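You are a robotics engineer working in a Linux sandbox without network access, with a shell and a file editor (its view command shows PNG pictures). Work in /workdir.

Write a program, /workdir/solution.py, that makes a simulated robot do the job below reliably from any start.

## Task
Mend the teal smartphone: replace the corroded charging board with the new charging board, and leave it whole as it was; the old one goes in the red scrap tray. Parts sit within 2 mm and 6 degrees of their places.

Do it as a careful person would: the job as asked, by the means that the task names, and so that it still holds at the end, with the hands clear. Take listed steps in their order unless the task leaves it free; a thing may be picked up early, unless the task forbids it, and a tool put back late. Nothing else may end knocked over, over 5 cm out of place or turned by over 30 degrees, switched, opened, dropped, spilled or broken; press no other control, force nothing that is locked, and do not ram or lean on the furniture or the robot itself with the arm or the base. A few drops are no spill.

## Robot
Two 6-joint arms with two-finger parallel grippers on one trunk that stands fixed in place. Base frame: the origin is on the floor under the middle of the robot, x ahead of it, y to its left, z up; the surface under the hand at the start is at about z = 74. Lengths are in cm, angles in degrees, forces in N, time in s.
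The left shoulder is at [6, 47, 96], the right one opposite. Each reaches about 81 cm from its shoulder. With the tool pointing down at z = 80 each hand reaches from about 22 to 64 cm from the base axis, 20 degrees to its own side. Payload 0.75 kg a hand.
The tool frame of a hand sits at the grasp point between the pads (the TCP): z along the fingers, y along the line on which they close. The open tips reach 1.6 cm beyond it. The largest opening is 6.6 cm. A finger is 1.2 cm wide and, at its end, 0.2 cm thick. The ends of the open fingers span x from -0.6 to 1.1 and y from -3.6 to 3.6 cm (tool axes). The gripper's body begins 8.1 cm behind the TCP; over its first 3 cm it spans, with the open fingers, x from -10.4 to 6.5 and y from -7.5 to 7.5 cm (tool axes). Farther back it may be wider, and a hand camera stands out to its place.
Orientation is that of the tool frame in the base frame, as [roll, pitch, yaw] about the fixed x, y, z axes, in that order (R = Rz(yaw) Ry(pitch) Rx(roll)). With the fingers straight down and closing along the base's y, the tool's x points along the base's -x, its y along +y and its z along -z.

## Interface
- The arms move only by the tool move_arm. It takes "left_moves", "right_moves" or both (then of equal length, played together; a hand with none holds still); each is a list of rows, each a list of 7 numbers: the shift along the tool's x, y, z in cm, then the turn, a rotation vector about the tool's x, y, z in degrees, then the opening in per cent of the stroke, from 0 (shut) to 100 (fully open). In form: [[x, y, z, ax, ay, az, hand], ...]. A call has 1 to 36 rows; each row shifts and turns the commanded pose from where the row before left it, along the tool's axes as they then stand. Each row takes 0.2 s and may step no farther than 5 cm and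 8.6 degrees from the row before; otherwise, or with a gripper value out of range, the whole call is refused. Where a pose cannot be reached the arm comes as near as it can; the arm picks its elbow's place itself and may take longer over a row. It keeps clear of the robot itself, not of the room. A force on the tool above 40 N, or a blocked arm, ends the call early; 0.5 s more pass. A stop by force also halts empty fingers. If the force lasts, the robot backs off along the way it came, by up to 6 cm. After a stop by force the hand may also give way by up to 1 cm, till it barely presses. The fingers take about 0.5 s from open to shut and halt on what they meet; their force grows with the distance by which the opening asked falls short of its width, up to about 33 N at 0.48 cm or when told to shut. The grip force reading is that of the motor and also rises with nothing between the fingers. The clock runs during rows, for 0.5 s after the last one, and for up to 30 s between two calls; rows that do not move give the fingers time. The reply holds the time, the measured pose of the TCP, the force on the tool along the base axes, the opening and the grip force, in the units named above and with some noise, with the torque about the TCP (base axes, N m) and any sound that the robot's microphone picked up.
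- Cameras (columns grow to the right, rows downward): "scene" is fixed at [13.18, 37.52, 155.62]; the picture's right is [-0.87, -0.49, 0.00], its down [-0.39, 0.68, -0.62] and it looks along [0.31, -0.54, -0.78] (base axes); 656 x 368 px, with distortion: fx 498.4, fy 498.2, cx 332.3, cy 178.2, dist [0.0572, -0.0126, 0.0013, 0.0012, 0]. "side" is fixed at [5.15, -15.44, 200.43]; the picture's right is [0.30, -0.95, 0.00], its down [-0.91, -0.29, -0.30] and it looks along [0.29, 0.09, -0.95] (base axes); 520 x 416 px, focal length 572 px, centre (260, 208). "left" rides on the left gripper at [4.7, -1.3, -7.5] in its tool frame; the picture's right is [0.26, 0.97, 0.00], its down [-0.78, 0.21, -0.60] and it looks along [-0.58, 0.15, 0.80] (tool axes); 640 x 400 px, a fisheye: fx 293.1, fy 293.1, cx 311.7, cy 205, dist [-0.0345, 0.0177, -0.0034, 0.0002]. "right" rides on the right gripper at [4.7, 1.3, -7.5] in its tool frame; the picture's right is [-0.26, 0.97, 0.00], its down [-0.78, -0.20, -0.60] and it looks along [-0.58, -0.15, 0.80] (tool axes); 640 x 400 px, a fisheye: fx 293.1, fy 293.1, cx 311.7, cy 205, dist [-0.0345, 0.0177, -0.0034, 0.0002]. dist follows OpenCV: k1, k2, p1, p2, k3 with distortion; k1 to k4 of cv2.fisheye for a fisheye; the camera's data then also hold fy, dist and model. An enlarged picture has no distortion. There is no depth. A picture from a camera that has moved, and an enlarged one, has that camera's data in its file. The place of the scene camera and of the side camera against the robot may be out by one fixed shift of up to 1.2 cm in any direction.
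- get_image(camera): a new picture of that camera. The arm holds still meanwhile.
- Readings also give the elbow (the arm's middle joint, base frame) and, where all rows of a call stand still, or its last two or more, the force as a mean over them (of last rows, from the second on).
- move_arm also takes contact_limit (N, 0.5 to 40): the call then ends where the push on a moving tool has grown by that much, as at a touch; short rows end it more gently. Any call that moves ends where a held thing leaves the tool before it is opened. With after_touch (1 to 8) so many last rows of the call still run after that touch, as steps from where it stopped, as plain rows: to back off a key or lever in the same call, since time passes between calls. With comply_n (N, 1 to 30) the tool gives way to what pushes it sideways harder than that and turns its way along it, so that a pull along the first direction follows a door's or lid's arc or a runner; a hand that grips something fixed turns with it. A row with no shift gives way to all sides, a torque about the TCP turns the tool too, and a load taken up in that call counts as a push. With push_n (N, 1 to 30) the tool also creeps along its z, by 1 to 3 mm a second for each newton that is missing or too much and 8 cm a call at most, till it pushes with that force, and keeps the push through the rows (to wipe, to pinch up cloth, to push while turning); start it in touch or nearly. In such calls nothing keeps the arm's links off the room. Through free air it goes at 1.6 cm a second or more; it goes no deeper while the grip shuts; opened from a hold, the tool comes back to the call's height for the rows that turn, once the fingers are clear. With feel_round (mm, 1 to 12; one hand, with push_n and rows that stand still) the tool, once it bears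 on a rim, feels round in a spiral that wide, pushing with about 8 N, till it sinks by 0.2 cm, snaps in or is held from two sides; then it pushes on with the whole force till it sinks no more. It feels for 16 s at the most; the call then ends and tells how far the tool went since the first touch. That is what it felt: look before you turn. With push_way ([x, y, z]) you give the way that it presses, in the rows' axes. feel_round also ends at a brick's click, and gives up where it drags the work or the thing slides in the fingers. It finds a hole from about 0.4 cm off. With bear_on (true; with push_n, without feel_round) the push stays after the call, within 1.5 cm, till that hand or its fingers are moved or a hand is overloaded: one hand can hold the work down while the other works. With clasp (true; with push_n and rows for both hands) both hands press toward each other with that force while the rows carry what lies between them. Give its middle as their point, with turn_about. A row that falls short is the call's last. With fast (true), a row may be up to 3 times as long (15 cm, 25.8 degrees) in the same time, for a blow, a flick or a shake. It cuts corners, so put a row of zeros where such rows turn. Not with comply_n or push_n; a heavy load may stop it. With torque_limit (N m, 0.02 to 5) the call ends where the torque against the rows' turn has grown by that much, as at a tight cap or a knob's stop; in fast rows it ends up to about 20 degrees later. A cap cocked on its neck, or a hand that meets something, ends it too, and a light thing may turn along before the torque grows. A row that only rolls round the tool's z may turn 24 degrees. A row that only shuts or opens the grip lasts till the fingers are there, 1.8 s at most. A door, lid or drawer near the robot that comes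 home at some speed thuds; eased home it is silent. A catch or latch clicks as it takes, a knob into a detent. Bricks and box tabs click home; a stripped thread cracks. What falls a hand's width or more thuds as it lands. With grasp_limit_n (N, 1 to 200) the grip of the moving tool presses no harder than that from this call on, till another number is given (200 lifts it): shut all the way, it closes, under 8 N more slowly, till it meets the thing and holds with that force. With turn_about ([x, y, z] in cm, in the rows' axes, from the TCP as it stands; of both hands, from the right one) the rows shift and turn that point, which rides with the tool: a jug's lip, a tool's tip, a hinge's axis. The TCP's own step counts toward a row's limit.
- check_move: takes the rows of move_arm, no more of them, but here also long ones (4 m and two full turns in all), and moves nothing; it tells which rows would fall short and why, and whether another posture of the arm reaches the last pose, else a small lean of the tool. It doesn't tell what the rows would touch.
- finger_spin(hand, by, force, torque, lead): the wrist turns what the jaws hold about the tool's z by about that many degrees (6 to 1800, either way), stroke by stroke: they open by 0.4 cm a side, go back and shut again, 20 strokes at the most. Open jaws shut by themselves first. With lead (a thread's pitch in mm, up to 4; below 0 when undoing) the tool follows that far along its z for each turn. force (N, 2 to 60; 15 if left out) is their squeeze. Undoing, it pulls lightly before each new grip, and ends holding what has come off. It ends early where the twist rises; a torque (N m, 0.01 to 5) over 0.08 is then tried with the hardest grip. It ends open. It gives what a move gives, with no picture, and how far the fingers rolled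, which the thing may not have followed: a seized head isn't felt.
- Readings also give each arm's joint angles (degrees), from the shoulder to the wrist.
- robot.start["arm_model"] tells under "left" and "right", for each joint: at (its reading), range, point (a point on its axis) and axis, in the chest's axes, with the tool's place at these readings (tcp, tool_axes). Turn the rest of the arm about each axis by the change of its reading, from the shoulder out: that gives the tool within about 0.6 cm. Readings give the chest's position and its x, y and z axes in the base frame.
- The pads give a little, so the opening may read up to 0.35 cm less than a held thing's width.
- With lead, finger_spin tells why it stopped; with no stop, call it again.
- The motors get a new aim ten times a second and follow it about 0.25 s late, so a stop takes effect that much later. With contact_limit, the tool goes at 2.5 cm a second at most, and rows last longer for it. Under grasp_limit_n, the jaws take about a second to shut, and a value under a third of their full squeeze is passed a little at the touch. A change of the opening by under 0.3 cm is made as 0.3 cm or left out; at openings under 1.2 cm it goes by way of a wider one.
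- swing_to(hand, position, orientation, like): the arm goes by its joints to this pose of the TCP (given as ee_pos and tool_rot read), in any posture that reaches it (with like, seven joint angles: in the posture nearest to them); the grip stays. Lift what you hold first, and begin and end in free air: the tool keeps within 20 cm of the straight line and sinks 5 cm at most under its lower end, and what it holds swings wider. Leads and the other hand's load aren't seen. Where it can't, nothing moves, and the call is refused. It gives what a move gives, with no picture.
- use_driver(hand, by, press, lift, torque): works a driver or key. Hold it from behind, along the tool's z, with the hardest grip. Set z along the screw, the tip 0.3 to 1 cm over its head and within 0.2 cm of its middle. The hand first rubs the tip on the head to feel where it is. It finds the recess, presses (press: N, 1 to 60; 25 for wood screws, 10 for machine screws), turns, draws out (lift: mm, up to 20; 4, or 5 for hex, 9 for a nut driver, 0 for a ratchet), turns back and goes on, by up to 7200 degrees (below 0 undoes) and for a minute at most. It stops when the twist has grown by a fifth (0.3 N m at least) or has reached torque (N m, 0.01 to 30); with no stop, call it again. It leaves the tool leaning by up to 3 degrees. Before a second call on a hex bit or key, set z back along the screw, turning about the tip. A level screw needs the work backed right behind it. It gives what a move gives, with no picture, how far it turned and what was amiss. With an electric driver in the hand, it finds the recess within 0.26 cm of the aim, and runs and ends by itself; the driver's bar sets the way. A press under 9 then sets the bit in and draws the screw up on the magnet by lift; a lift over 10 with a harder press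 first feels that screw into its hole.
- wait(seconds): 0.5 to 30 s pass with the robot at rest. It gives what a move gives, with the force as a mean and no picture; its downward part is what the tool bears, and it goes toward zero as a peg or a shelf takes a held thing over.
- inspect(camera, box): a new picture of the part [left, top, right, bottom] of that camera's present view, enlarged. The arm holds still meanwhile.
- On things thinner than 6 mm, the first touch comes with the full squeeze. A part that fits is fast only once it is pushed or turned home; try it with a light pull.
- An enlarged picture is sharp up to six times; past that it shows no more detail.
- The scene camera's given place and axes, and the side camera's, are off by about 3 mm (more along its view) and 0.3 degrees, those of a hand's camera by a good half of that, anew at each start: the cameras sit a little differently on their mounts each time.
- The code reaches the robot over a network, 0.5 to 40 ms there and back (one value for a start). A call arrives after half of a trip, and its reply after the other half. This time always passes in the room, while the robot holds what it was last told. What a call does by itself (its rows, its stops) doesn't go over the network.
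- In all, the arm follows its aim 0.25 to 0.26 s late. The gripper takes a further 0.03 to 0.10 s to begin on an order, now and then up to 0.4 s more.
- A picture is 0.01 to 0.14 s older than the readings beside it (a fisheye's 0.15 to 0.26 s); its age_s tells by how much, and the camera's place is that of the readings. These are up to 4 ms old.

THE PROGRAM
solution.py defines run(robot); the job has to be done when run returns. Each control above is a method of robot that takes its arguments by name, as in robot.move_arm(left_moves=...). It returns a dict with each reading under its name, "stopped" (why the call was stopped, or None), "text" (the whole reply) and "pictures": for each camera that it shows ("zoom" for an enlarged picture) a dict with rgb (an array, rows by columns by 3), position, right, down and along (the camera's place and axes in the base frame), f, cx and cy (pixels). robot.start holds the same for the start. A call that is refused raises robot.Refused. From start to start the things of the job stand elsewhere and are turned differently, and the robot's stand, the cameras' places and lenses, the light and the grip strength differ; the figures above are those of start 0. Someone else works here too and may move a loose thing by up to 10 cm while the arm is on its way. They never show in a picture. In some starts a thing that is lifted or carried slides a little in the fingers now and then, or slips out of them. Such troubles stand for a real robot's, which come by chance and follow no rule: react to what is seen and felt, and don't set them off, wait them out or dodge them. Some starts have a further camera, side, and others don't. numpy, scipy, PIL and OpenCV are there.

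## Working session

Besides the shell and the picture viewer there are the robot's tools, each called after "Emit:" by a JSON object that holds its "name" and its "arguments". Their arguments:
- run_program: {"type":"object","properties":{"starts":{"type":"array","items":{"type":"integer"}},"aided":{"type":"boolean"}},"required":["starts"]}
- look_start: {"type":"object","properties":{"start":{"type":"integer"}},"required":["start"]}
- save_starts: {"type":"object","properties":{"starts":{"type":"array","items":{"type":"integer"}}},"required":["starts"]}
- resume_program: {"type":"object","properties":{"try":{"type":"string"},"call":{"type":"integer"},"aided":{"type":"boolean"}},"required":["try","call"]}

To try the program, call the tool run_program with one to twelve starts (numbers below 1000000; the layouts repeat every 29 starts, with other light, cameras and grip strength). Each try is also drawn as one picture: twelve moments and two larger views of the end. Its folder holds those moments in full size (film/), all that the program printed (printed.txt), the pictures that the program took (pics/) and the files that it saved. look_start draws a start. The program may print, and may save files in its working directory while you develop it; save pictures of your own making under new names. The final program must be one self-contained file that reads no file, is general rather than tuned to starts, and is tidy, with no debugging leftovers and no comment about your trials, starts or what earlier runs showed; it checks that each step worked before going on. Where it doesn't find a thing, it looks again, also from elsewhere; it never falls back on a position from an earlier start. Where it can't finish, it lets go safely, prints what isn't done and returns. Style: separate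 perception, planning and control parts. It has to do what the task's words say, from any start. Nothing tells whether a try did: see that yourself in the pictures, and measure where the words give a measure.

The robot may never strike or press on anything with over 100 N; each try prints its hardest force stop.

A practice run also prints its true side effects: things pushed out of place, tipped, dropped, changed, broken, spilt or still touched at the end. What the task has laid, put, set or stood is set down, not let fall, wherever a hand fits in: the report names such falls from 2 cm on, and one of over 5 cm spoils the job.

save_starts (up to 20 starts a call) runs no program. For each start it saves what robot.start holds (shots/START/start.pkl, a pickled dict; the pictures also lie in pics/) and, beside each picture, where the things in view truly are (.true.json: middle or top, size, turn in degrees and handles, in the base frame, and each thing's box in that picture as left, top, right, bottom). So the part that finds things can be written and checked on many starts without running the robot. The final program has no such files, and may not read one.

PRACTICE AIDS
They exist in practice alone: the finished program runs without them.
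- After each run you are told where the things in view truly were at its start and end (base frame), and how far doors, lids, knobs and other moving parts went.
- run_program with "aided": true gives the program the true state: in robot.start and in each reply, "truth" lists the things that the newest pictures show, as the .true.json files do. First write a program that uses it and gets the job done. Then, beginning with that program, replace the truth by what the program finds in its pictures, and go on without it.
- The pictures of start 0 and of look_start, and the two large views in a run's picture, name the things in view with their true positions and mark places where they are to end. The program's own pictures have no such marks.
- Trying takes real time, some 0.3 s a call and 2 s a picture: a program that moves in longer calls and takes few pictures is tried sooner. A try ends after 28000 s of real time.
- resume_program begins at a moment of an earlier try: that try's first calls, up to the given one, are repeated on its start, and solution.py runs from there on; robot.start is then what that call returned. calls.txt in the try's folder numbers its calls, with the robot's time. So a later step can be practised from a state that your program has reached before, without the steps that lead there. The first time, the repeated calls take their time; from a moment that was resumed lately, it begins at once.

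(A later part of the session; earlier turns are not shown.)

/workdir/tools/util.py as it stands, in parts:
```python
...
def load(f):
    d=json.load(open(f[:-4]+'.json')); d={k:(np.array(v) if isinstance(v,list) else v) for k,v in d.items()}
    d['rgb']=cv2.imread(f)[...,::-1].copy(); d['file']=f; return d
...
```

```bash
cd /workdir && cat src/d_vision.py; cat tools/sm.sh tools/lg.sh tools/final.sh tools/mk.sh tools/sub.py tools/pv.py
```

```text
# ----------------------------------------------------------------------------- perception

class View:
    """A picture with its lens.  Points are given in the camera's own frame."""

    def __init__(self, picture):
        self.rgb = picture["rgb"]
        self.height, self.width = self.rgb.shape[:2]
        self.focal = np.array([picture["f"], picture.get("fy", picture["f"])], float)
        self.centre = np.array([picture["cx"], picture["cy"]], float) - 0.5
        self.model, self.dist = picture.get("model"), picture.get("dist")
        axes = np.c_[picture["right"], picture["down"], picture["along"]]
        self.pose = pose(picture["position"], Rotation.from_matrix(axes).as_matrix())
        self.smooth = cv2.GaussianBlur(self.rgb.astype(np.float32), (0, 0), 0.8)

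    def bend(self, flat):
        k, r2 = self.dist, (flat ** 2).sum(-1, keepdims=True)
        x, y = flat[..., :1], flat[..., 1:]
        skew = np.concatenate([2 * k[2] * x * y + k[3] * (r2 + 2 * x * x),
                               k[2] * (r2 + 2 * y * y) + 2 * k[3] * x * y], -1)
        return flat * (1 + r2 * (k[0] + r2 * (k[1] + r2 * k[4]))) + skew

    def stretch(self, angle):
        k, a2 = self.dist, angle ** 2
        return 1 + a2 * (k[0] + a2 * (k[1] + a2 * (k[2] + a2 * k[3])))

    def project(self, points):
        if self.model == "fisheye":
            radius = np.linalg.norm(points[..., :2], axis=-1, keepdims=True) + 1e-12
            angle = np.arctan2(radius, points[..., 2:])
            flat = points[..., :2] / radius * angle * self.stretch(angle)
        else:
            flat = points[..., :2] / np.maximum(points[..., 2:], 1e-3)
            if self.model:
                flat = self.bend(np.clip(flat, -1.5, 1.5))
        return flat * self.focal + self.centre

    def rays(self, pixels):
        flat = (pixels - self.centre) / self.focal
        if self.model == "fisheye":
            angle = radius = np.linalg.norm(flat, axis=-1, keepdims=True) + 1e-12
            for _ in range(5):
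                angle = radius / self.stretch(angle)
            return np.concatenate([flat / radius * np.sin(angle), np.cos(angle)], -1)
        ideal = flat
        for _ in range(5 if self.model else 0):
            ideal = ideal + flat - self.bend(ideal)
        rays = np.concatenate([ideal, np.ones_like(ideal[..., :1])], -1)
        return rays / np.linalg.norm(rays, axis=-1, keepdims=True)

    def holds(self, pixels, margin=3):
        inside = (pixels > margin).all(-1) & (pixels < [self.width - 1 - margin, self.height - 1 - margin]).all(-1)
        if self.model == "fisheye":
            inside &= np.linalg.norm((pixels - self.centre) / self.focal, axis=-1) < 1.0
        return inside

    def sample(self, pixels):
        grid = pixels.astype(np.float32).reshape(len(pixels), -1, 2)
        values = cv2.remap(self.smooth, grid[..., 0], grid[..., 1], cv2.INTER_LINEAR, borderMode=cv2.BORDER_REPLICATE)
        return values.reshape(*pixels.shape[:-1], 3)


def enlarge(robot, camera, lens, points, least):
    """A new, enlarged picture of a square that holds these points, given in the camera's frame, as far as it can."""
    pixels = np.clip(lens.project(points), 0, [lens.width, lens.height])
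    half = np.clip(np.ptp(pixels, axis=0).max() / 2 + 8, least / 2, lens.height / 2)
    middle = np.clip((pixels.min(0) + pixels.max(0)) / 2, half, [lens.width - half, lens.height - half])
    return View(robot.inspect(camera=camera, box=[int(v) for v in np.r_[middle - half, middle + half]])["pictures"]["zoom"])


def cast(scene, rays, ground=BENCH_GREY):
    """Depth, colour and index of the body that each camera ray meets first in a list of (body, pose)."""
    depth, colour, which = np.full(len(rays), np.inf), np.tile(np.array(ground, float), (len(rays), 1)), np.full(len(rays), -1)
    for index, (body, place) in enumerate(scene):
        back = inverse(place)
        d, c = body.cast(back[:3, 3], rays @ back[:3, :3].T)
        nearer = d < depth
        depth[nearer], colour[nearer], which[nearer] = d[nearer], c[nearer], index
    return depth, colour, which


def tone(colour):
    return np.log(colour + 18.0)


class Edges:
    """The visible edge points of some bodies in one view, with the edge strength across each of them."""

    STRIDE = 0.5

    def __init__(self, view, scene, targets, frame, reach, limit=900, vague=()):
        self.view = view
        points = np.concatenate([apply(scene[i][1], scene[i][0].points) for i in targets])
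        tangents = np.concatenate([scene[i][0].tangents @ scene[i][1][:3, :3].T for i in targets])
        pixels = view.project(points)
        keep = np.flatnonzero(view.holds(pixels, 5) & (points[:, 2] > 1))
        keep = keep[np.random.default_rng(0).permutation(len(keep))[:10 * limit]]
        keep = keep[in_sight(np.eye(4), scene, points[keep])][:2 * limit]
        points, tangents, pixels = points[keep], tangents[keep], pixels[keep]
        self.index = keep  # DEV
        along = view.project(points + 0.01 * tangents) - pixels
        normals = along[:, ::-1] * [1, -1] / (np.linalg.norm(along, axis=1, keepdims=True) + 1e-12)
        probes = pixels[None] + np.array([-1.3, 1.3, -5.0, 5.0])[:, None, None] * normals[None]
        _, colour, which = cast(scene, view.rays(probes.reshape(-1, 2)))
        colour, which = colour.reshape(4, -1, 3), which.reshape(4, -1)
        distance = np.linalg.norm(points, axis=1)
        contrast = tone(colour[1]) - tone(colour[0])
        keep = np.flatnonzero(~np.isin(which, vague).any(0) & (np.linalg.norm(contrast, axis=1) > 0.55))[:limit]
        self.points = apply(inverse(frame), points[keep])
        self.index = self.index[keep]  # DEV
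        self.pixels, self.normals = pixels[keep], normals[keep]
        self.scale = view.focal[0] / np.median(distance[keep]) if len(keep) else 1.0
        self.count = len(keep)
        self.span = int(np.ceil((reach * self.scale + 2) / self.STRIDE))
        if self.count:
            self.measure(contrast[keep])

    def measure(self, contrast):
        steps = np.arange(-self.span - 3, self.span + 4) * self.STRIDE
        sideways = self.normals[:, None, ::-1] * [1, -1]
        line = self.pixels[:, None] + steps[None, :, None] * self.normals[:, None]
        values = sum(self.view.sample(line + k * sideways) for k in (-1.5, 0, 1.5)) / 3
        size = np.linalg.norm(contrast, axis=1)[:, None]
        way = (contrast / size)[:, None]
        change = tone(values[:, 6:]) - tone(values[:, :-6])
        match = (change * way).sum(2)
        stray = np.linalg.norm(change - match[..., None] * way, axis=2)
        self.strength = np.tanh(np.maximum(match - 0.6 * stray, 0) / (0.45 * np.minimum(size, 1.6)))
        self.slope = ((values[:, 5:-1] - values[:, 1:-5]) * np.sign(way)).sum(2)

    def shifts(self, frame):
        """How far each point has moved across its edge, in pixels, with the bodies at this pose."""
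        return ((self.view.project(apply(frame, self.points)) - self.pixels) * self.normals).sum(1)

    def jacobian(self, frame):
        base = self.shifts(frame)
        return base, np.stack([(self.shifts(frame @ nudge(d * 1e-3)) - base) * 1e3 for d in np.eye(6)], 1)

    def nearest(self, shifts, window):
        """For each point the best edge near its present shift: its place in pixels, and its strength."""
        rows = np.arange(self.count)
        steps = np.arange(-self.span, self.span + 1) * self.STRIDE
        weighted = self.strength * np.exp(-0.5 * ((steps - shifts[:, None]) / window) ** 2)
        index = np.clip(weighted.argmax(1), 1, 2 * self.span - 1)
        strength = self.strength[rows, index]
        for _ in range(3):
            around = np.stack([self.slope[rows, index + k] for k in (0, -1, 1)])
            index = np.clip(index + np.array([0, -1, 1])[around.argmax(0)], 1, 2 * self.span - 1)
        a, b, c = (self.slope[rows, index + k] for k in (-1, 0, 1))
        fine = np.clip(0.5 * (a - c) / np.minimum(a - 2 * b + c, -1e-6), -0.6, 0.6)
        return steps[index] + fine * self.STRIDE, strength


class Fit:
    """The motion that brings some bodies to where a view shows them, and the share of their edges found there."""

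    def __init__(self, motion, support=0.0, count=0):
        self.motion, self.support, self.count = motion, support, count


def sweep(edges, frame, reach, twist, depth):
    """The best shift and turn in the frame's own plane, and shift along the line of sight, out of a grid."""
    cell = max(reach / 10, 1.0 / edges.scale)
    line = np.arange(-int(reach / cell), int(reach / cell) + 1) * cell
    grid = np.stack(np.meshgrid(line, line), -1).reshape(-1, 2)
    radius, distance = np.linalg.norm(edges.points[:, :2], axis=1).max(), np.linalg.norm(frame[:3, 3])
    turns = int(min(8, np.radians(twist) * radius / cell + 0.5))
    layers = int(min(2, depth / distance * radius / cell + 0.5))
    rows = np.arange(min(edges.count, 300))
    strength = maximum_filter1d(edges.strength[rows], max(1, int(cell * edges.scale / edges.STRIDE)), axis=1)
    moved = grid @ edges.jacobian(frame)[1][rows, :2].T
    best, best_score = frame, -1.0
    for layer in np.arange(-layers, layers + 1) / max(layers, 1):
        for share in np.arange(-turns, turns + 1) / max(turns, 1):
            lifted = pose(frame[:3, 3] * layer * depth / distance) @ frame
            shifts = edges.shifts(lifted @ pose(yaw=share * twist))[rows] + moved
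            index = np.clip((shifts / edges.STRIDE + edges.span + 0.5).astype(int), 0, 2 * edges.span)
            score = strength[rows, index].sum(1)
            score *= 1 - 0.08 * (grid ** 2).sum(1) / reach ** 2 - 0.04 * share ** 2 - 0.03 * layer ** 2
            if score.max() > best_score:
                best, best_score = lifted @ pose([*grid[score.argmax()], 0], yaw=share * twist), score.max()
    return best


def polish(edges, frame, prior, spread, windows):
    """Robust least squares on the edge distances, with the pose held to its prior by the given spread."""
    stiffness = np.diag(1.0 / np.asarray(spread, float) ** 2)
    for window in windows:
        shifts, jacobian = edges.jacobian(frame)
        places, strength = edges.nearest(shifts, window)
        misses = places - shifts
        weights = strength * np.exp(-0.5 * (misses / window) ** 2) * (strength > 0.2) / (4.0 * window) ** 2
        normal = stiffness + jacobian.T @ (jacobian * weights[:, None])
        pull = jacobian.T @ (weights * misses) - stiffness @ step_of(inverse(prior) @ frame)
        frame = frame @ nudge(np.linalg.solve(normal, pull))
    return frame, float(np.mean((np.abs(misses) < max(1.5, 0.025 * edges.scale)) & (strength > 0.3)))


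def fit(view, movers, others, vague, pivot, spread, reach=0.3, twist=0.0):
    """Match some bodies to a view.  All bodies come as (body, pose), in the frame in which the view has its pose.

    The others and the vague ones hide what lies behind them, and no edge next to a vague one is used.
    The spread (three shifts, three turns) says how far the movers may be off, along and about the pivot's axes.
    """
    camera = inverse(view.pose)
    prior = frame = camera @ pivot
    still = [(body, camera @ place) for body, place in [*others, *vague]]
    unsure = len(movers) + len(others) + np.arange(len(vague))
    depth, stages = min(spread[2], reach), []
    while reach > 0.22:
        stages.append((reach, twist, depth))
        reach, twist, depth = reach / 4, twist / 4, depth / 2
    for reach, twist, depth in [*stages, (0.12, 0, 0), (0.04, 0, 0)]:
        scene = [(body, frame @ inverse(pivot) @ place) for body, place in movers] + still
        edges = Edges(view, scene, range(len(movers)), frame, 1.6 * reach + 0.05 * twist, vague=unsure)
        if edges.count < 8:
            return Fit(np.eye(4))
        if reach > 0.22:
            frame = sweep(edges, frame, reach, twist, depth)
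        widest = max(1.5, (0.15 if reach > 0.22 else 0.3) * reach * edges.scale)
        frame, support = polish(edges, frame, prior, spread, np.geomspace(widest, max(1.0, widest / 3), 5))
    return Fit(rigid(view.pose @ frame @ inverse(pivot)), support, edges.count)


def from_above(view, height, middle, radius, cell):
    """The tones of a square on a level plane, as a view shows them, and where it shows them."""
    line = np.arange(-int(radius / cell), int(radius / cell) + 1) * cell
    grid = np.stack([*np.meshgrid(middle[0] + line, middle[1] + line), np.full((len(line),) * 2, height)], -1)
    points = apply(inverse(view.pose), grid)
    pixels = view.project(points)
    seen = view.holds(pixels) & (points[..., 2] > 0.4 * np.linalg.norm(points, axis=-1))
    return tone(view.sample(pixels)), seen


def likely_places(view, body, lift, middle, radius, count=4, yaws=None, ground=BENCH_GREY):
    """Level poses, the likeliest first, at which a body raised by lift looks like a patch of the view."""
    size = body.high[:2] - body.low[:2]
    cell = max(0.1, np.sqrt(size.prod()) / 28)
    x, y = (np.arange(-n, n + 1) * cell for n in (size / 2 / cell + 3).astype(int))
    rays = np.stack([*np.meshgrid(x, y), np.full((len(y), len(x)), -500.0)], -1).reshape(-1, 3)
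    rays /= np.linalg.norm(rays, axis=1, keepdims=True)
    colours = cast([(body, pose(-body.middle - [0, 0, 500]))], rays, ground)[1].reshape(len(y), len(x), 3)
    pattern = cv2.GaussianBlur(tone(colours).astype(np.float32), (0, 0), 0.8)
    pattern -= pattern.mean((0, 1))
    tones, seen = from_above(view, 0.75 * body.high[2] + 0.25 * body.low[2] + lift, middle, 1.42 * radius + size.max() / 2, cell)
    if not seen.any():
        return []
    tones[~seen] = np.median(tones[seen], 0)
    tones = cv2.GaussianBlur(tones, (0, 0), 0.6)
    centre, found = (len(tones) - 1) / 2, []
    step = 10 if size.max() < 6 else 6
    for yaw in np.arange(0, 360, step) if yaws is None else yaws:
        turned = cv2.warpAffine(tones, cv2.getRotationMatrix2D((centre, centre), float(yaw), 1), tones.shape[:2],
                                borderMode=cv2.BORDER_REPLICATE)
        spread = (cv2.blur(turned ** 2, (len(x), len(y))) - cv2.blur(turned, (len(x), len(y))) ** 2).sum(2)
        match = sum(cv2.filter2D(turned[..., k], -1, pattern[..., k]) for k in range(3)) / (len(x) * len(y))
        score = 2 * match / (spread + pattern.var((0, 1)).sum())
        for row, column in np.argwhere((score == cv2.dilate(score, np.ones((9, 9)))) & (score > 0.2)):
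            offset = turn([0, 0, yaw])[:2, :2] @ (np.array([column, row]) - centre) * cell
            if np.abs(offset).max() < radius:
                found.append((score[row, column], middle[:2] + offset, yaw))
    places = []
    for _, spot, yaw in sorted(found, key=lambda entry: -entry[0]):
        if len(places) < count and all(np.linalg.norm(spot - other) > 0.4 * size.min() or abs(wrap(yaw - turned)) > 50
                                       for other, turned in places):
            places.append((spot, yaw))
    return [pose([*spot, lift], yaw=yaw) @ pose([*-body.middle[:2], 0]) for spot, yaw in places]


def likeness(view, body, place, others=(), vague=()):
    """How well the colours on and round a body agree with a view, beyond what the other bodies explain; 1 at most."""
    x, y = (np.linspace(body.low[k] - 0.3, body.high[k] + 0.3, 70) for k in (0, 1))
    camera = inverse(view.pose)
    grid = np.stack([*np.meshgrid(x, y), np.full((70, 70), body.high[2])], -1).reshape(-1, 3)
    pixels = view.project(apply(camera @ place, grid))
    scene, rays = [(b, camera @ p) for b, p in [(body, place), *others, *vague]], view.rays(pixels)
    _, colours, which = cast(scene, rays)
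    seen = view.holds(pixels) & (which <= len(others))
    if (seen & (which == 0)).sum() < 400:
        return 0.0
    shown = tone(view.sample(pixels))[seen]

    def agreement(drawn):
        a, b = drawn - drawn.mean(0), shown - shown.mean(0)
        return float(2 * (a * b).sum() / ((a ** 2).sum() + (b ** 2).sum()))

    without = max(agreement(tone(cast(scene[1:], rays[seen])[1])), 0.0)
    return (agreement(tone(colours[seen])) - without) / (1 - 0.7 * without)


def half_turned(body, place):
    return place @ pose(body.middle, yaw=180) @ pose(-body.middle)


def bare_bench(view, middle, radius, cell):
    """Which cells of a square about the holder this view shows as empty bench top."""
    tones, seen = from_above(view, BENCH, middle, radius, cell)
    tones = cv2.GaussianBlur(tones, (0, 0), 1.0)
    steep = np.sqrt(sum((np.gradient(tones, cell, axis=k) ** 2).sum(2) for k in (0, 1)))
    colourless = np.ptp(tones - np.median(tones[seen], 0), axis=2) < 0.25 if seen.any() else seen
    count, labels = cv2.connectedComponents((seen & colourless & (steep < 0.12)).astype(np.uint8), connectivity=4)
    line = (np.arange(len(tones)) - len(tones) // 2) * cell
    outside = np.maximum(np.abs(line + middle[0])[None] - HOLDER.high[0], np.abs(line + middle[1])[:, None] - HOLDER.high[1])
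    ring = (outside > 0) & (outside < 6) & (labels > 0)
    free = np.zeros(seen.shape, bool)
    if ring.sum() * cell ** 2 > 10:
        brightness = tones[ring].sum(1)
        usual = np.median(tones[ring][brightness >= np.median(brightness)], 0)
        for label in np.flatnonzero(np.bincount(labels.ravel())[1:] * cell ** 2 > 15) + 1:
            difference = np.median(tones[labels == label], 0) - usual
            if np.ptp(difference) < 0.08 and abs(difference.mean()) < 0.3:
                free |= labels == label
    return free


def marks_on_bench(view, scene, middle, radius, cell=0.1):
    """The points of a square of the bench top that a view shows past the scene, and which of them look unlike it."""
    tones, seen = from_above(view, BENCH, middle, radius, cell)
    line = (np.arange(len(tones)) - len(tones) // 2) * cell
    points = np.stack([*np.meshgrid(middle[0] + line, middle[1] + line), np.full(seen.shape, BENCH)], -1)
    seen &= cv2.erode(in_sight(view.pose, scene, points.reshape(-1, 3)).reshape(seen.shape).astype(np.uint8),
                      np.ones((13, 13))) > 0
    if seen.sum() < 100:
        return np.zeros((0, 3)), np.zeros(0, bool)
    difference = tones[seen] - np.percentile(tones[seen], 60, axis=0)
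    steep = np.hypot(*np.gradient(cv2.GaussianBlur(tones.mean(2), (0, 0), 1.0), cell))[seen]
    return points[seen], (np.ptp(difference, axis=1) > 0.2) | (steep > 0.8)


def in_sight(camera, scene, points):
    """Which points no body of the scene hides from a camera at this pose."""
    rays = points - camera[:3, 3]
    distance = np.linalg.norm(rays, axis=1)
    depth = cast([(body, pose(-camera[:3, 3]) @ place) for body, place in scene], rays / distance[:, None])[0]
    return depth > distance - 0.01


def meeting_point(sights):
    """The point nearest to some lines of sight, each given by a camera's position and a point seen from there."""
    ways = [(point - origin) / np.linalg.norm(point - origin) for origin, point in sights]
    across = [np.eye(3) - np.outer(way, way) for way in ways]
    return np.linalg.solve(sum(across), sum(matrix @ point for matrix, (_, point) in zip(across, sights)))


def find_holder(pictures):
    """The holder's pose in the base frame, and the fixed cameras' views in the holder's frame."""
    body, found = PHONE_IN_HOLDER, []
    for name, picture in pictures.items():
        view, fixed, best = View(picture), name not in ("left", "right"), (0.0, None)
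        slack = 0.5 if fixed else 3.0
        for place in likely_places(view, body, 75.4, np.array([42.0, 0.0]), 30, count=2):
            result = fit(view, [(body, place)], [], [], place, [1.5, 1.5, 0.6 * slack, slack, slack, 5], 2.0, 5)
            for option in (result.motion @ place, half_turned(body, result.motion @ place)):
                score = likeness(view, body, option) * result.support
                if score > best[0]:
                    best = score, option
        if best[0] > 0.15:
            found.append((best[0] + 0.5 * fixed, best[1], view if fixed else None))
    if not found:
        raise Trouble("the phone in its holder is not to be seen")
    holder = max(found, key=lambda entry: entry[0])[1]
    views = []
    for _, place, view in found:
        if view and np.linalg.norm((place - holder)[:3, 3]) < 3:
            view.pose = inverse(pose(place[:3, 3], yaw=yaw_of(holder))) @ view.pose
            views.append(view)
    return pose(holder[:3, 3], yaw=yaw_of(holder)), views


#!/bin/bash
# sm.sh RUN : summary of a batch
for d in /workdir/runs/$1_*; do echo "== $(basename $d) $(tail -2 $d/printed.txt | cut -c1-200)"; grep "TROUBLE\|FAILED\|END\|search\|stopped in\|thud" $d/out.txt | sed 's/  */ /g' | cut -c1-150; done
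#!/bin/bash
# lg.sh RUN FROMSTEP [TOSTEP] : log of the steps
awk -v a="$2" -v b="${3:-99}" '/^=====/{on=($2>=a && $2<=b)} on' /workdir/runs/$1/out.txt | grep -v "^ *File\|~~~\|^    [a-z]\|Traceback\|^$" | sed 's/  */ /g;s/\[ /[/g;s/ \]/]/g' | cut -c1-${W:-190}
#!/bin/bash
cd /workdir; cat src/[a-z]_*.py | grep -v "# DEV" > ${1:-solution.py}
#!/bin/bash
cat src/[a-y]_*.py tools/dev.py $1 > solution.py
def sub(f,a,b):
    s=open('/workdir/src/'+f).read(); assert s.count(a)==1,(f,s.count(a),a); open('/workdir/src/'+f,'w').write(s.replace(a,b))
def between(f,a,b,new):
    s=open('/workdir/src/'+f).read(); i=s.index(a); j=s.index(b,i+1) if b else len(s); open('/workdir/src/'+f,'w').write(s[:i]+new+s[j:])
"""pv.py RUN call[:fit] ... : pictures of calls, with the overlay of a fit"""
exec(open('/workdir/tools/dv.py').read())
def pics(d):
    D=pickle.load(open(d+'/dev.pkl','rb'));n0=D['n']-len(D['calls'])
    cs=[n0+i+1 for i,c in enumerate(D['calls']) if c[0] in('inspect','get_image')]
    fs=[f for f in sorted(glob.glob(d+'/pics/*.png'),key=lambda f:int(os.path.basename(f).split('_')[0])) if not os.path.basename(f).startswith('000_')]
    return D,dict(zip(cs,fs[len(fs)-len(cs):]))
def body(n): return FINGERS[n] if n in(-1,1) else globals()[n]
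def replay(D,F,k):
    f=D['fits'][k];v=View(load(F[f['call']]));v.pose=f['pose'];L=lambda key:[(body(n),p) for n,p in f[key] if n!='?']
    return v,f,L('movers'),L('others'),L('vague')
def drawn(v,mv,ot,vg,M,gain=1.3):
    c=inverse(v.pose);sc=[(b,c@M@p) for b,p in mv]+[(b,c@p) for b,p in ot+vg]
    return overlay(v,sc,range(len(mv)),vague=list(range(len(mv)+len(ot),len(sc))),gain=gain)
if __name__=='__main__' and len(sys.argv)>2:
    d='/workdir/runs/'+sys.argv[1];D,F=pics(d);ims=[]
    for a in sys.argv[2:]:
        if a[0]=='f':
            v,f,mv,ot,vg=replay(D,F,int(a[1:]));im=drawn(v,mv,ot,vg,f['motion']);a+=' c%d'%f['call']
        else: im=(255*(cv2.imread(F[int(a)])/255.)**(1/1.3)).astype(np.uint8)
        cv2.putText(im,a,(5,22),0,0.8,(0,255,255),2);ims.append(im)
    n=len(ims);w=600 if n<7 else 450;c=min(n,3) if n<7 else 4
    ims=[cv2.resize(i,(w,int(w*i.shape[0]/i.shape[1])),interpolation=cv2.INTER_AREA) for i in ims];h=max(i.shape[0] for i in ims)
    ims=[np.pad(i,((0,h-i.shape[0]),(0,0),(0,0))) for i in ims];ims+=[ims[0]*0]*(-n%c)
    cv2.imwrite('/workdir/view/a.png',np.concatenate([np.concatenate(ims[i:i+c],1) for i in range(0,len(ims),c)],0))
```

```bash
cd /workdir && cp -r src /tmp/src_032 && cat runs/03[12]_*/out.txt | grep '!!' | sed 's/^[0-9]* *//' | sed 's/[0-9.]* N/N/g;s/[0-9][0-9.]*/#/g' | sort | uniq -c | sort -rn | head -20; tools/lg.sh 032_start135 9 9
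```

```text
     51 !! ['heard: pop']None
     46 !! ['heard: snap']None
      1 !! ['stopped in row # (left hand): the held thing left the tool; the commanded pose is now the measured one'] stopped in row # (left hand): the held thing left the tool; the commanded pose is now the measured one
      1 !! ['stopped in row # (left hand): the force on the tool passed its limit at N (the readings are from after the stop); the commanded pose is now the measured one'] stopped in row # (left hand): the force on the tool passed its limit at N (the readings are from after the stop); the commanded pose is now the measured one
      1 !! ['heard: pop', 'stopped in row # (right hand): the force on the tool passed its limit at N (the readings are from after the stop); the commanded pose is now the measured one'] stopped in row # (right hand): the force on the tool passed its limit at N (the readings are from after the stop); the commanded pose is now the measured one
===== 9 fit the link cable call 285 real 597 cpu 53
288 resembles link cable 0.94
291 resembles link cable 0.89
291 pick link cable 0.71 [0.13 -0.05 -0.67] | r tip [-17.69 -6.38 -0.42] F [2. 3. 5.] gap 2.75 off [0.7 0.3]
294 resembles link cable 0.91
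294 pick link cable 0.71 [-0.03 0.02 -0.73] | r tip [-17.5 -6.31 -0.34] F [-4. -7. -1.] gap 2.75 off [-0.1 -0.1]
297 touch 0.06 | r tip [-17.63 -6.38 -1.22] F [-3. -2. 17.] gap 2.75 off [1.8 0.1]
299 eased -0.02 [0.07 -0.06 0.22] | r tip [-17.65 -6.37 -1.24] F [3. 7. -6.] gap 2.75 off [-0.7 0.]
300 grip 5 0 1.4 [0.01 -0.09 0.15] | r tip [-17.59 -6.4 -1.17] F [4. 7. 0.] gap 1.28 off [-0.7 0.1]
301 lift 0.45 [0.03 -0.01 0.49]
302 lift 1.0 [-0.09 -0.16 0.84]
305 slide -0.07
306 seat link cable [0.04 0. 0.15 0.19 -0.19 2.34] ~ [0.13 -0.42 1.29]
309 seat link cable [0.03 0. 0.15 0.16 -0.21 2.29] ~ [-0.1 0.04 0.67]
314 seat link cable [0.02 -0. 0.15 0.14 -0.22 2.2] ~ [-0.03 -0.01 0.34] ~ [0.04 -0. 0.34]
320 side 180.0 1 [-0.05 -0. 0.] -1.05 0.05
322 fit#258 HOLDER r0.1 0.55/393 [0.04 0.01 -0.01] [-0.3 0. 0.] 0.0s
322 side 90.0 2 [-0.12 -0.07 0.] -1.1 0.06
322 check link cable True 0.0 ~ [-0.1 0.01 0.12]
 T cable -1,-0.8,0.7 y-1 t0 z0.4
329 press 0 [-0.07 -0.01 0.21] | r tip [-1.04 -0.81 0.59] F [-2. -0. 8.] gap 0.0 off [1. 0.5]
330 !! ['heard: snap'] None
330 bear 1.5 | r tip [-1.01 -0.81 0.5] F [-3. -2. 16.] gap 0.0 off [1.7 1.1]
330 pressed [-0.04 -0.01 0.12]
331 !! ['heard: pop'] None
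 T cable -0.9,-0.8,0.7 y-1 t0 z0.4
```

```bash
cd /workdir && cat > /tmp/b1.py <<'E'
import pickle,sys,numpy as np
np.set_printoptions(precision=2,suppress=True,linewidth=200)
D=pickle.load(open('/workdir/runs/'+sys.argv[1]+'/dev.pkl','rb'));n0=D['n']-len(D['calls'])
for i,c in enumerate(D['calls']):
    n=n0+i+1
    if int(sys.argv[2])<=n<=int(sys.argv[3]):
        side='right' if 'right_moves' in c[1] else 'left'
        r=c[2]
        if c[0]=='move_arm':
            rows=np.array(c[1][side+'_moves'])
            print(n,side[0],len(rows),'sum',rows[:,:6].sum(0),'op',round(rows[-1,6]),'pos',np.array(r[side+'_ee_pos']),'F',np.array(r[side+'_force']).round(),'gap',r[side+'_finger_gap'],'J',np.array(r[side+'_joint angles']),[l for l in r['text'].split('\n') if l.startswith('heard')])
        else: print(n,c[0])
E
python3 /tmp/b1.py 032_start135 325 333; grep -h "bear\|^[0-9]* press\|pressed" runs/032_*/out.txt | sed 's/  */ /g;s/\[ /[/g;s/ \]/]/g' | cut -c1-120 | head -70
```

```text
325 r 2 sum [0. 0. 0. 0. 0. 0.] op 0 pos [48.3  -9.93 78.55] F [3. 4. 4.] gap 0.0 J [42.8 54.4  0.  55.5 -4.7 69.8 36. ] []
326 inspect
327 r 3 sum [ 0.32  0.15  0.94  0.37 -0.07 -0.51] op 0 pos [48.12 -9.91 77.7 ] F [-1. -1.  5.] gap 0.0 J [43.  54.9  0.  56.1 -5.  68.8 35.9] []
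328 r 3 sum [-0.62  0.05 -1.64 -0.67 -1.51  0.49] op 0 pos [48.18 -9.91 77.86] F [-10.  -9.  -2.] gap 0.0 J [43.  55.   0.  55.7 -5.2 69.2 35.9] []
329 r 3 sum [ 0.89 -0.29  2.45  1.39  2.3  -0.37] op 0 pos [48.14 -9.96 77.45] F [-2. -0.  8.] gap 0.0 J [43.  55.3  0.  55.9 -5.2 68.8 35.9] []
330 r 3 sum [ 0.49 -0.22  1.14  0.66  0.94 -0.2 ] op 0 pos [48.17 -9.96 77.36] F [-3. -2. 16.] gap 0.0 J [43.  55.3  0.  55.9 -5.3 68.6 35.9] ['heard: snap']
331 r 4 sum [-1.55  0.47 -5.08 -2.53 -3.86  0.39] op 0 pos [ 48.11 -10.05  78.03] F [ 6.  5. -8.] gap 0.0 J [43.  54.6  0.  56.  -5.3 69.4 35.9] ['heard: pop']
332 r 2 sum [-0.02 -0.16 -1.37  0.15  0.16  0.06] op 88 pos [ 48.08 -10.17  79.42] F [ 4.  3. -9.] gap 5.84 J [43.  53.3  0.  55.8 -5.5 71.1 35.9] []
333 r 5 sum [13.43 -5.2   0.28 -0.02  0.15  0.45] op 88 pos [ 36.03 -17.21  79.53] F [11. 10. -7.] gap 5.84 J [ 47.1  28.9   0.  102.9  -6.7  48.   43. ] []
355 press 10 [-0.14 -0.14 0.1] | r tip [-0.83 -0.95 0.57] F [-1. -2. 11.] gap 0.0 off [1.4 0.3]
356 bear 1.5 | r tip [-0.84 -0.96 0.42] F [13. 14. 17.] gap 0.0 off [1.9 0.7]
356 pressed [-0.15 -0.15 -0.05]
508 press 0 [-0.11 -0.13 0.05] | r tip [-5.08 -0.7 1.25] F [-16. -15. 6.] gap 0.0 off [0.9 0.4]
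509 bear 1.5 | r tip [-5.07 -0.72 1.13] F [-8. -6. 11.] gap 0.0 off [1.6 1.]
509 pressed [-0.1 -0.14 -0.08]
591 press 15 [-0. -0.02 0.09] | r tip [0.3 -0.02 1.6] F [5. 5. 9.] gap 0.0 off [1. 0.7]
592 bear 1.5 | r tip [0.31 -0.03 1.57] F [-13. -14. 13.] gap 0.0 off [1.8 1.1]
593 bear 2.1 | r tip [0.33 -0.03 1.55] F [3. 4. 19.] gap 0.0 off [2.4 1.2]
594 bear 2.7 | r tip [0.32 -0.05 1.46] F [-3. -2. 20.] gap 0.0 off [2.9 1.4]
594 pressed [0.01 -0.05 -0.05]
267 press 15 [-0.05 -0.03 0.08] | l tip [-0.73 -0.83 0.59] F [-9. 15. 11.] gap 0.0 off [1.9 1.5]
268 bear 1.5 | l tip [-0.76 -0.76 0.53] F [-10. 14. 16.] gap 0.0 off [2.7 1.3]
268 pressed [-0.08 0.04 0.02]
389 press 5 [-0.03 0. 0.04] | l tip [-4.71 -0.55 1.29] F [-1. 1. 11.] gap 0.0 off [2.1 0.7]
390 bear 1.5 | l tip [-4.72 -0.48 1.18] F [1. -3. 15.] gap 0.0 off [2.5 1.1]
390 pressed [-0.04 0.06 -0.07]
502 press 15 [-0.09 0.13 0.16] | l tip [0.2 0.13 1.67] F [-4. 6. 8.] gap 0.0 off [1.7 0.7]
503 bear 1.5 | l tip [0.21 0.13 1.63] F [2. -4. 15.] gap 0.0 off [2.6 1.3]
504 bear 2.1 | l tip [0.22 0.12 1.62] F [1. -3. 18.] gap 0.0 off [3.1 1.6]
505 bear 2.7 | l tip [0.19 0.17 1.54] F [-13. 16. 21.] gap 0.0 off [3.7 1.6]
505 pressed [-0.09 0.16 0.03]
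296 press 15 [-0.02 0.13 0.09] | l tip [-0.71 -0.66 0.61] F [-9. 12. 10.] gap 0.0 off [1.2 0.8]
297 bear 1.5 | l tip [-0.7 -0.65 0.52] F [4. -6. 14.] gap 0.0 off [1.8 1.]
297 pressed [-0.01 0.14 0.]
414 press 5 [-0.02 0.05 0.06] | l tip [-4.72 -0.48 1.3] F [-0. 2. 11.] gap 0.0 off [1.4 0.5]
415 bear 1.5 | l tip [-4.75 -0.44 1.21] F [-3. 6. 15.] gap 0.0 off [1.8 1.]
415 pressed [-0.06 0.09 -0.03]
329 press 0 [-0.07 -0.01 0.21] | r tip [-1.04 -0.81 0.59] F [-2. -0. 8.] gap 0.0 off [1. 0.5]
330 bear 1.5 | r tip [-1.01 -0.81 0.5] F [-3. -2. 16.] gap 0.0 off [1.7 1.1]
330 pressed [-0.04 -0.01 0.12]
494 press 0 [-0.03 -0.1 0.02] | r tip [-5.01 -0.67 1.22] F [-4. -6. 11.] gap 0.0 off [1.3 0.2]
494 pressed [-0.03 -0.1 0.02]
678 press 5 [0.06 -0.03 0.13] | r tip [0.36 -0.03 1.56] F [-14. -14. 9.] gap 0.0 off [1.1 0.5]
679 bear 1.5 | r tip [0.36 -0.03 1.54] F [-8. -7. 14.] gap 0.0 off [1.9 0.8]
680 bear 2.1 | r tip [0.36 -0.03 1.53] F [-9. -9. 18.] gap 0.0 off [2.5 1.]
681 bear 2.7 | r tip [0.38 -0.04 1.52] F [-15. -15. 23.] gap 0.0 off [2.7 2.]
682 bear 3.3 | r tip [0.35 -0.05 1.4] F [15. 15. 31.] gap 0.0 off [3.4 1.9]
682 pressed [0.05 -0.04 -0.03]
417 press 10 [-0.1 -0.05 0.13] | r tip [-0.8 -0.85 0.6] F [-14. -15. 8.] gap 0.0 off [1. 0.4]
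418 bear 1.5 | r tip [-0.76 -0.83 0.48] F [13. 14. 16.] gap 0.0 off [1.8 0.9]
418 pressed [-0.05 -0.02 0.01]
583 press 0 [-0.02 0.01 -0.04] | r tip [-5. -0.54 1.16] F [8. 8. 9.] gap 0.0 off [0.6 0.9]
583 pressed [-0.02 0.01 -0.04]
668 press 15 [0.11 0.07 0.16] | r tip [0.4 0.07 1.67] F [-1. 0. 8.] gap 0.0 off [0.9 0.4]
669 bear 1.5 | r tip [0.43 0.07 1.64] F [-12. -13. 14.] gap 0.0 off [1.7 1.3]
670 bear 2.1 | r tip [0.41 0.07 1.53] F [13. 16. 19.] gap 0.0 off [2.2 1.4]
670 pressed [0.11 0.08 0.02]
271 press 0 [-0.1 0.05 0.15] | r tip [-1.09 -0.74 0.53] F [-2. -1. 10.] gap 0.0 off [1. 0.5]
272 bear 1.5 | r tip [-1.12 -0.78 0.44] F [5. 3. 16.] gap 0.0 off [1.9 0.5]
272 pressed [-0.13 0.01 0.06]
410 press 0 [0.06 -0. 0.07] | r tip [-4.92 -0.56 1.27] F [-3. -4. 12.] gap 0.0 off [1.4 0.2]
411 bear 1.5 | r tip [-4.89 -0.57 1.16] F [-3. -3. 16.] gap 0.0 off [1.8 0.8]
411 pressed [0.09 -0.02 -0.04]
491 press 5 [-0.08 -0.05 0.05] | r tip [0.22 -0.06 1.48] F [-2. -1. 12.] gap 0.0 off [1.1 0.8]
492 bear 1.5 | r tip [0.22 -0.07 1.46] F [-12. -10. 14.] gap 0.0 off [1.9 0.7]
493 bear 2.1 | r tip [0.2 -0.09 1.41] F [-6. -6. 19.] gap 0.0 off [2.5 0.9]
494 bear 2.7 | r tip [0.18 -0.09 1.35] F [-13. -12. 21.] gap 0.0 off [3. 1.2]
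494 pressed [-0.12 -0.08 -0.08]
270 press 15 [-0.02 -0.01 0.05] | l tip [-0.71 -0.8 0.56] F [-10. 16. 10.] gap 0.0 off [1.1 0.7]
270 pressed [-0.02 -0.01 0.05]
399 press 5 [-0.01 -0. 0.06] | l tip [-4.68 -0.56 1.31] F [-9. 13. 10.] gap 0.0 off [1.1 0.4]
400 bear 1.5 | l tip [-4.64 -0.59 1.22] F [-12. 18. 13.] gap 0.0 off [1.3 1.4]
400 pressed [0.04 -0.03 -0.03]
487 press 15 [-0.02 0.05 0.13] | l tip [0.28 0.05 1.65] F [0. -1. 9.] gap 0.0 off [0.7 0.6]
488 bear 1.5 | l tip [0.3 0.05 1.62] F [1. -2. 15.] gap 0.0 off [1.6 1.]
489 bear 2.1 | l tip [0.29 0.05 1.52] F [6. -13. 19.] gap 0.0 off [2.1 1.3]
489 pressed [-0.02 0.06 0.]
318 press 10 [-0.02 -0.06 0.11] | r tip [-0.73 -0.86 0.58] F [-16. -17. 10.] gap 0.0 off [1.1 0.6]
319 bear 1.5 | r tip [-0.77 -0.91 0.5] F [-11. -11. 15.] gap 0.0 off [1.7 0.9]
```

```bash
cd /workdir && W=170 tools/lg.sh 032_start137 8 9 | head -120
```

```text
===== 8 fit the new board call 230 real 488 cpu 39
234 resembles new board 0.78
237 resembles new board 0.73
237 pick new board 0.68 [0.13 -0.03 -0.7] | r tip [-5.96 10.18 0.64] F [-5. -6. 3.] gap 2.67 off [0.2 1.]
239 resembles new board 0.67
239 pick new board 0.68 [0.25 0.16 -0.56] | r tip [-6.14 10.11 0.48] F [12. 15. -4.] gap 2.67 off [-1.3 0.6]
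242 touch -0.58 | r tip [-6.14 10.12 -0.71] F [-17. -21. 13.] gap 2.62 off [1.1 1.]
246 eased 0.47 [0.26 0.05 0.16] | r tip [-6.03 10.12 -0.24] F [12. 12. -7.] gap 2.67 off [-2.4 0.7]
250 touch -0.59 | r tip [-6.14 10.12 -0.71] F [-11. -15. 12.] gap 2.6 off [1. 0.6]
254 fit#139 NEW_BOARD r0.3 0.55/182 [-0.07 -0.36 -0.] [-0.3 0. 0.2] 0.1s
254 eased 0.51 [0.11 0.06 -0.04] | r tip [-6.1 10.16 -0.2] F [5. 7. 3.] gap 2.67 off [0.3 0.2]
255 grip 25 1 1.4 [-0.03 0.1 -0.01] | r tip [-6.14 10.3 -0.22] F [-12. -14. 4.] gap 1.2 off [0.2 0.2]
256 lift 0.45 [-0.05 -0.03 0.44]
257 lift 1.0 [-0.11 -0.07 0.69]
260 spot check new board 1893 62 308
260 spot new board [-18. -3. -1.16] 0.0 2
262 spot check new board 1878 158 440
262 spot new board [-20.25 -2. -1.16] 0.0 2
264 spot check new board 1873 158 762
264 spot new board [-11.25 -18. -1.16] 0.0 2
266 spot check new board 1853 15 4900
266 spot new board [-16.25 -19.75 -1.16] 0.0 2
268 spot check new board 1955 125 785
268 spot new board [-11.5 11.25 -1.16] 0.0 2
270 spot check new board 1718 24 173
270 TROUBLE no bare place is to be found for the new board
273 spot check new board 1839 13 158
273 spot new board [-10.5 -25.75 -1.16] 0.0 2
275 spot check new board 1983 10 3998
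275 spot new board [-20.5 -18.5 -1.16] 90.0 2
277 spot check new board 1851 0 116
282 set new board -0.1 | r tip [-18.86 -18.73 -1.07] F [-4. -4. 11.] gap 1.17 off [1.5 0.2]
287 resembles new board 0.84
287 lies new board [-21.06 -18.72 -0.9] 88.8 1.04
289 resembles new board 0.77
294 resembles new board 0.69
294 pick new board 0.68 [0.08 -0.04 -0.75] | r tip [-19.27 -19.07 -0.19] F [2. 2. 1.] gap 2.07 off [0.6 0.3]
297 touch -0.08 | r tip [-19.41 -19.16 -1.07] F [-4. -6. 19.] gap 2.09 off [1.9 0.2]
299 fit#146 NEW_BOARD r0.3 0.61/224 [0. 0.01 -0.] [-1. -0.8 -0.1] 0.1s
299 eased 0.02 [0.35 0.17 0.02] | r tip [-19.47 -19.26 -1.05] F [5. 3. -2.] gap 2.09 off [-0.5 0.2]
302 touch 0.01 | r tip [-19.34 -18.96 -1.05] F [-3. -3. 13.] gap 2.07 off [1.6 0.2]
304 fit#147 NEW_BOARD r0.3 0.58/240 [-0.02 -0.01 -0.] [-0.1 -0.1 -0.] 0.1s
304 eased -0.0 [0.16 0.08 0.04] | r tip [-19.38 -19.1 -1.05] F [2. 0. -5.] gap 2.09 off [-0.6 0.2]
305 grip 0 0 1.4 [-0.02 0.02 -0.02] | r tip [-19.31 -18.93 -0.99] F [2. 3. 1.] gap 0.62 off [-0.5 0.2]
306 lift 0.45 [-0.01 0.05 0.53]
307 lift 1.0 [0.05 0.06 1.08]
310 fit#149 HOLDER r0.3 0.51/548 [0.02 0.01 0.1] [-0.2 0.2 0.] 0.1s
310 fit#150 HOLDER r0.1 0.49/416 [0.01 0. -0.] [0. 0.1 0.] 0.0s
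310 seat new board [0.28 -0. -0.02 0.28 -0.01 0.22] ~ [0.37 -0.34 1.3]
312 fit#154 HOLDER r0.1 0.57/407 [0. 0. -0.] [-0. 0. 0.] 0.0s
312 seat new board [0.29 -0. -0.03 0.37 -0.02 0.26] ~ [0.1 -0.02 0.7]
318 fit#157 HOLDER r0.3 0.61/505 [0. -0.04 0.04] [-0. 0.1 0.1] 0.1s
318 fit#158 HOLDER r0.1 0.54/403 [0. 0. -0.] [-0. 0. 0.] 0.0s
318 seat new board [0.29 -0.01 -0.03 0.45 -0.04 0.35] ~ [-0.1 -0.01 0.34]
324 fit#162 HOLDER r0.1 0.54/410 [0. 0. -0.] [-0. 0. 0.] 0.0s
324 seat new board [0.29 -0. -0.03 0.54 -0.04 0.35] ~ [0.03 0.03 0.44]
330 fit#165 HOLDER r0.3 0.62/507 [0.01 -0.01 0.] [-0. 0.1 0.] 0.1s
330 fit#166 HOLDER r0.1 0.54/407 [0. 0. -0.] [-0. 0. 0.] 0.0s
330 seat new board [0.29 -0. -0.03 0.6 -0.06 0.39] ~ [-0.04 -0.06 0.25]
332 fit#170 HOLDER r0.1 0.54/407 [0. 0. -0.] [-0. 0. 0.] 0.0s
332 seat new board [0.29 -0. -0.03 0.66 -0.07 0.42] ~ [-0.04 0.01 0.3] ~ [0.03 0.09 0.35]
338 side 180.0 1 [-0.02 -0.03 0.04] -0.2 0.13
340 fit#179 FRAME r0.1 0.59/346 [0. 0. 0.] [-0. 0. -0.] 0.0s
340 side 90.0 2 [0. 0.01 0.12] -0.31 0.38
340 check new board True 0.0 ~ [-0.02 -0.02 0.]
 T new -5,0,0.5 y0 t0 z0.3
===== 9 fit the link cable call 340 real 680 cpu 45
343 resembles link cable 0.93
346 resembles link cable 0.83
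346 pick link cable 0.71 [-0.02 0.05 -0.71] | r tip [-15.72 -9.52 -0.12] F [-0. 1. 5.] gap 2.78 off [0.8 -0.]
348 touch 0.08 | r tip [-15.77 -9.76 -0.95] F [-6. -9. 14.] gap 2.76 off [1.7 0.1]
350 eased -0.02 [0.02 -0.19 0.22] | r tip [-15.82 -9.77 -0.97] F [-1. -1. -4.] gap 2.78 off [-0.8 -0.]
351 grip 20 0 1.4 [-0.11 -0.18 0.16] | r tip [-15.69 -9.76 -0.91] F [4. 5. 0.] gap 1.29 off [-0.7 0.]
352 lift 0.45 [-0.14 -0.14 0.39]
353 lift 1.0 [-0.12 -0.12 1.03]
356 slide 0.01
357 seat link cable [0.11 0. 0.13 -0.52 0.32 -1.42] ~ [0.09 -0.13 1.04]
360 seat link cable [0.12 0.01 0.13 -0.52 0.33 -1.39] ~ [-0.01 0.29 1.02]
366 seat link cable [0.12 0. 0.13 -0.27 0.33 -0.67] ~ [-0.05 -0.03 0.35]
368 seat link cable [0.12 0. 0.13 -0.27 0.33 -0.65] ~ [-0.02 -0.04 0.22] ~ [0.02 -0.04 0.22]
374 side 180.0 1 [-0.03 0.04 0.] -5.83 0.07
376 side 90.0 2 [-0.1 -0.02 0.] -5.77 0.1
376 check link cable True 0.0 ~ [-0.06 0.05 0.16]
 T cable -0.9,-0.8,0.7 y-6 t0 z0.4
376 TROUBLE the link cable did not drop into its seat
383 pick link cable 0.71 [0.12 0.03 -0.74] | r tip [2.66 -1.12 1.57] F [6. 6. 3.] gap 2.23 off [0.1 0.6]
385 pick link cable 0.0 [0.04 0.02 0.03] | r tip [2.76 -1.12 0.79] F [-4. -2. 5.] gap 2.23 off [0.2 0.9]
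387 grip 20 0 0.8 [-0.03 0.05 -0.01] | r tip [2.84 -1.1 0.84] F [11. 13. 1.] gap 1.29 off [-0.5 0.5]
388 lift 0.45 [-0.04 -0.09 0.2]
389 lift 1.0 [-0.01 -0.03 0.82]
391 slide -0.12
392 seat link cable [0.02 0.01 -0.02 0.4 0.06 1.18] ~ [0.08 0.05 1.61]
395 seat link cable [0.03 0.01 -0.02 0.37 0.06 1.17] ~ [-0.12 -0.02 0.51]
401 seat link cable [0.04 0. -0.02 0.33 0.06 1.12] ~ [-0.13 -0.03 0.36]
403 seat link cable [0.03 0.01 -0.02 0.29 0.05 1.07] ~ [-0.05 0.04 0.35] ~ [0.02 0.04 0.36]
409 side 180.0 1 [-0.03 -0.01 0.] 0.02 0.07
411 side 90.0 2 [-0.1 -0.05 0.] 0.12 0.1
411 check link cable True 0.0 ~ [-0.07 0.01 0.14]
 T cable -1,-0.8,0.7 y0 t0 z0.4
417 press 10 [-0.1 -0.05 0.13] | r tip [-0.8 -0.85 0.6] F [-14. -15. 8.] gap 0.0 off [1. 0.4]
418 !! ['heard: snap'] None
418 bear 1.5 | r tip [-0.76 -0.83 0.48] F [13. 14. 16.] gap 0.0 off [1.8 0.9]
418 pressed [-0.05 -0.02 0.01]
 T cable -1,-0.8,0.5 y0 t0 z0.3
```

```bash
cd /workdir && python3 tools/pv.py 032_start137 260 262 264 266 268 270 273 275; W=150 tools/lg.sh 032_start137 0 0 | head -30
```

```text
===== 0 look over the bench call 0 real 0 cpu 1
8 calibrate 0.87 [-0.11 -0.01 0.12]
9 survey scrap tray 0.64 [5.32 14.29 0.03] yaw 89.9
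9 survey new board 0.7 [-0.82 12.52 -0.59] yaw -0.0
9 spot new board [-12.25 4.75 -1.16] 0.0 2
9 spot back cover [-17. -3.25 -0.92] 0.0 1
9 spot battery [-18. 4.5 -1.14] 0.0 1
9 spot charging coil [-12. -11.25 -1.12] 0.0 1
9 spot link cable [-19.25 -9.5 -1.15] 0.0 1
9 spot connector guard [-16. -13.75 -1.2] 90.0 1
9 spot loudspeaker [-18.75 -13.5 -1.05] 0.0 1
 T frame 0,0,0.6 y0 t0 z0.0 | cover 0,0,0.9 y0 t0 z0.5 | tray 4.7,14,-0.3 y0 t0 z-1.4
```

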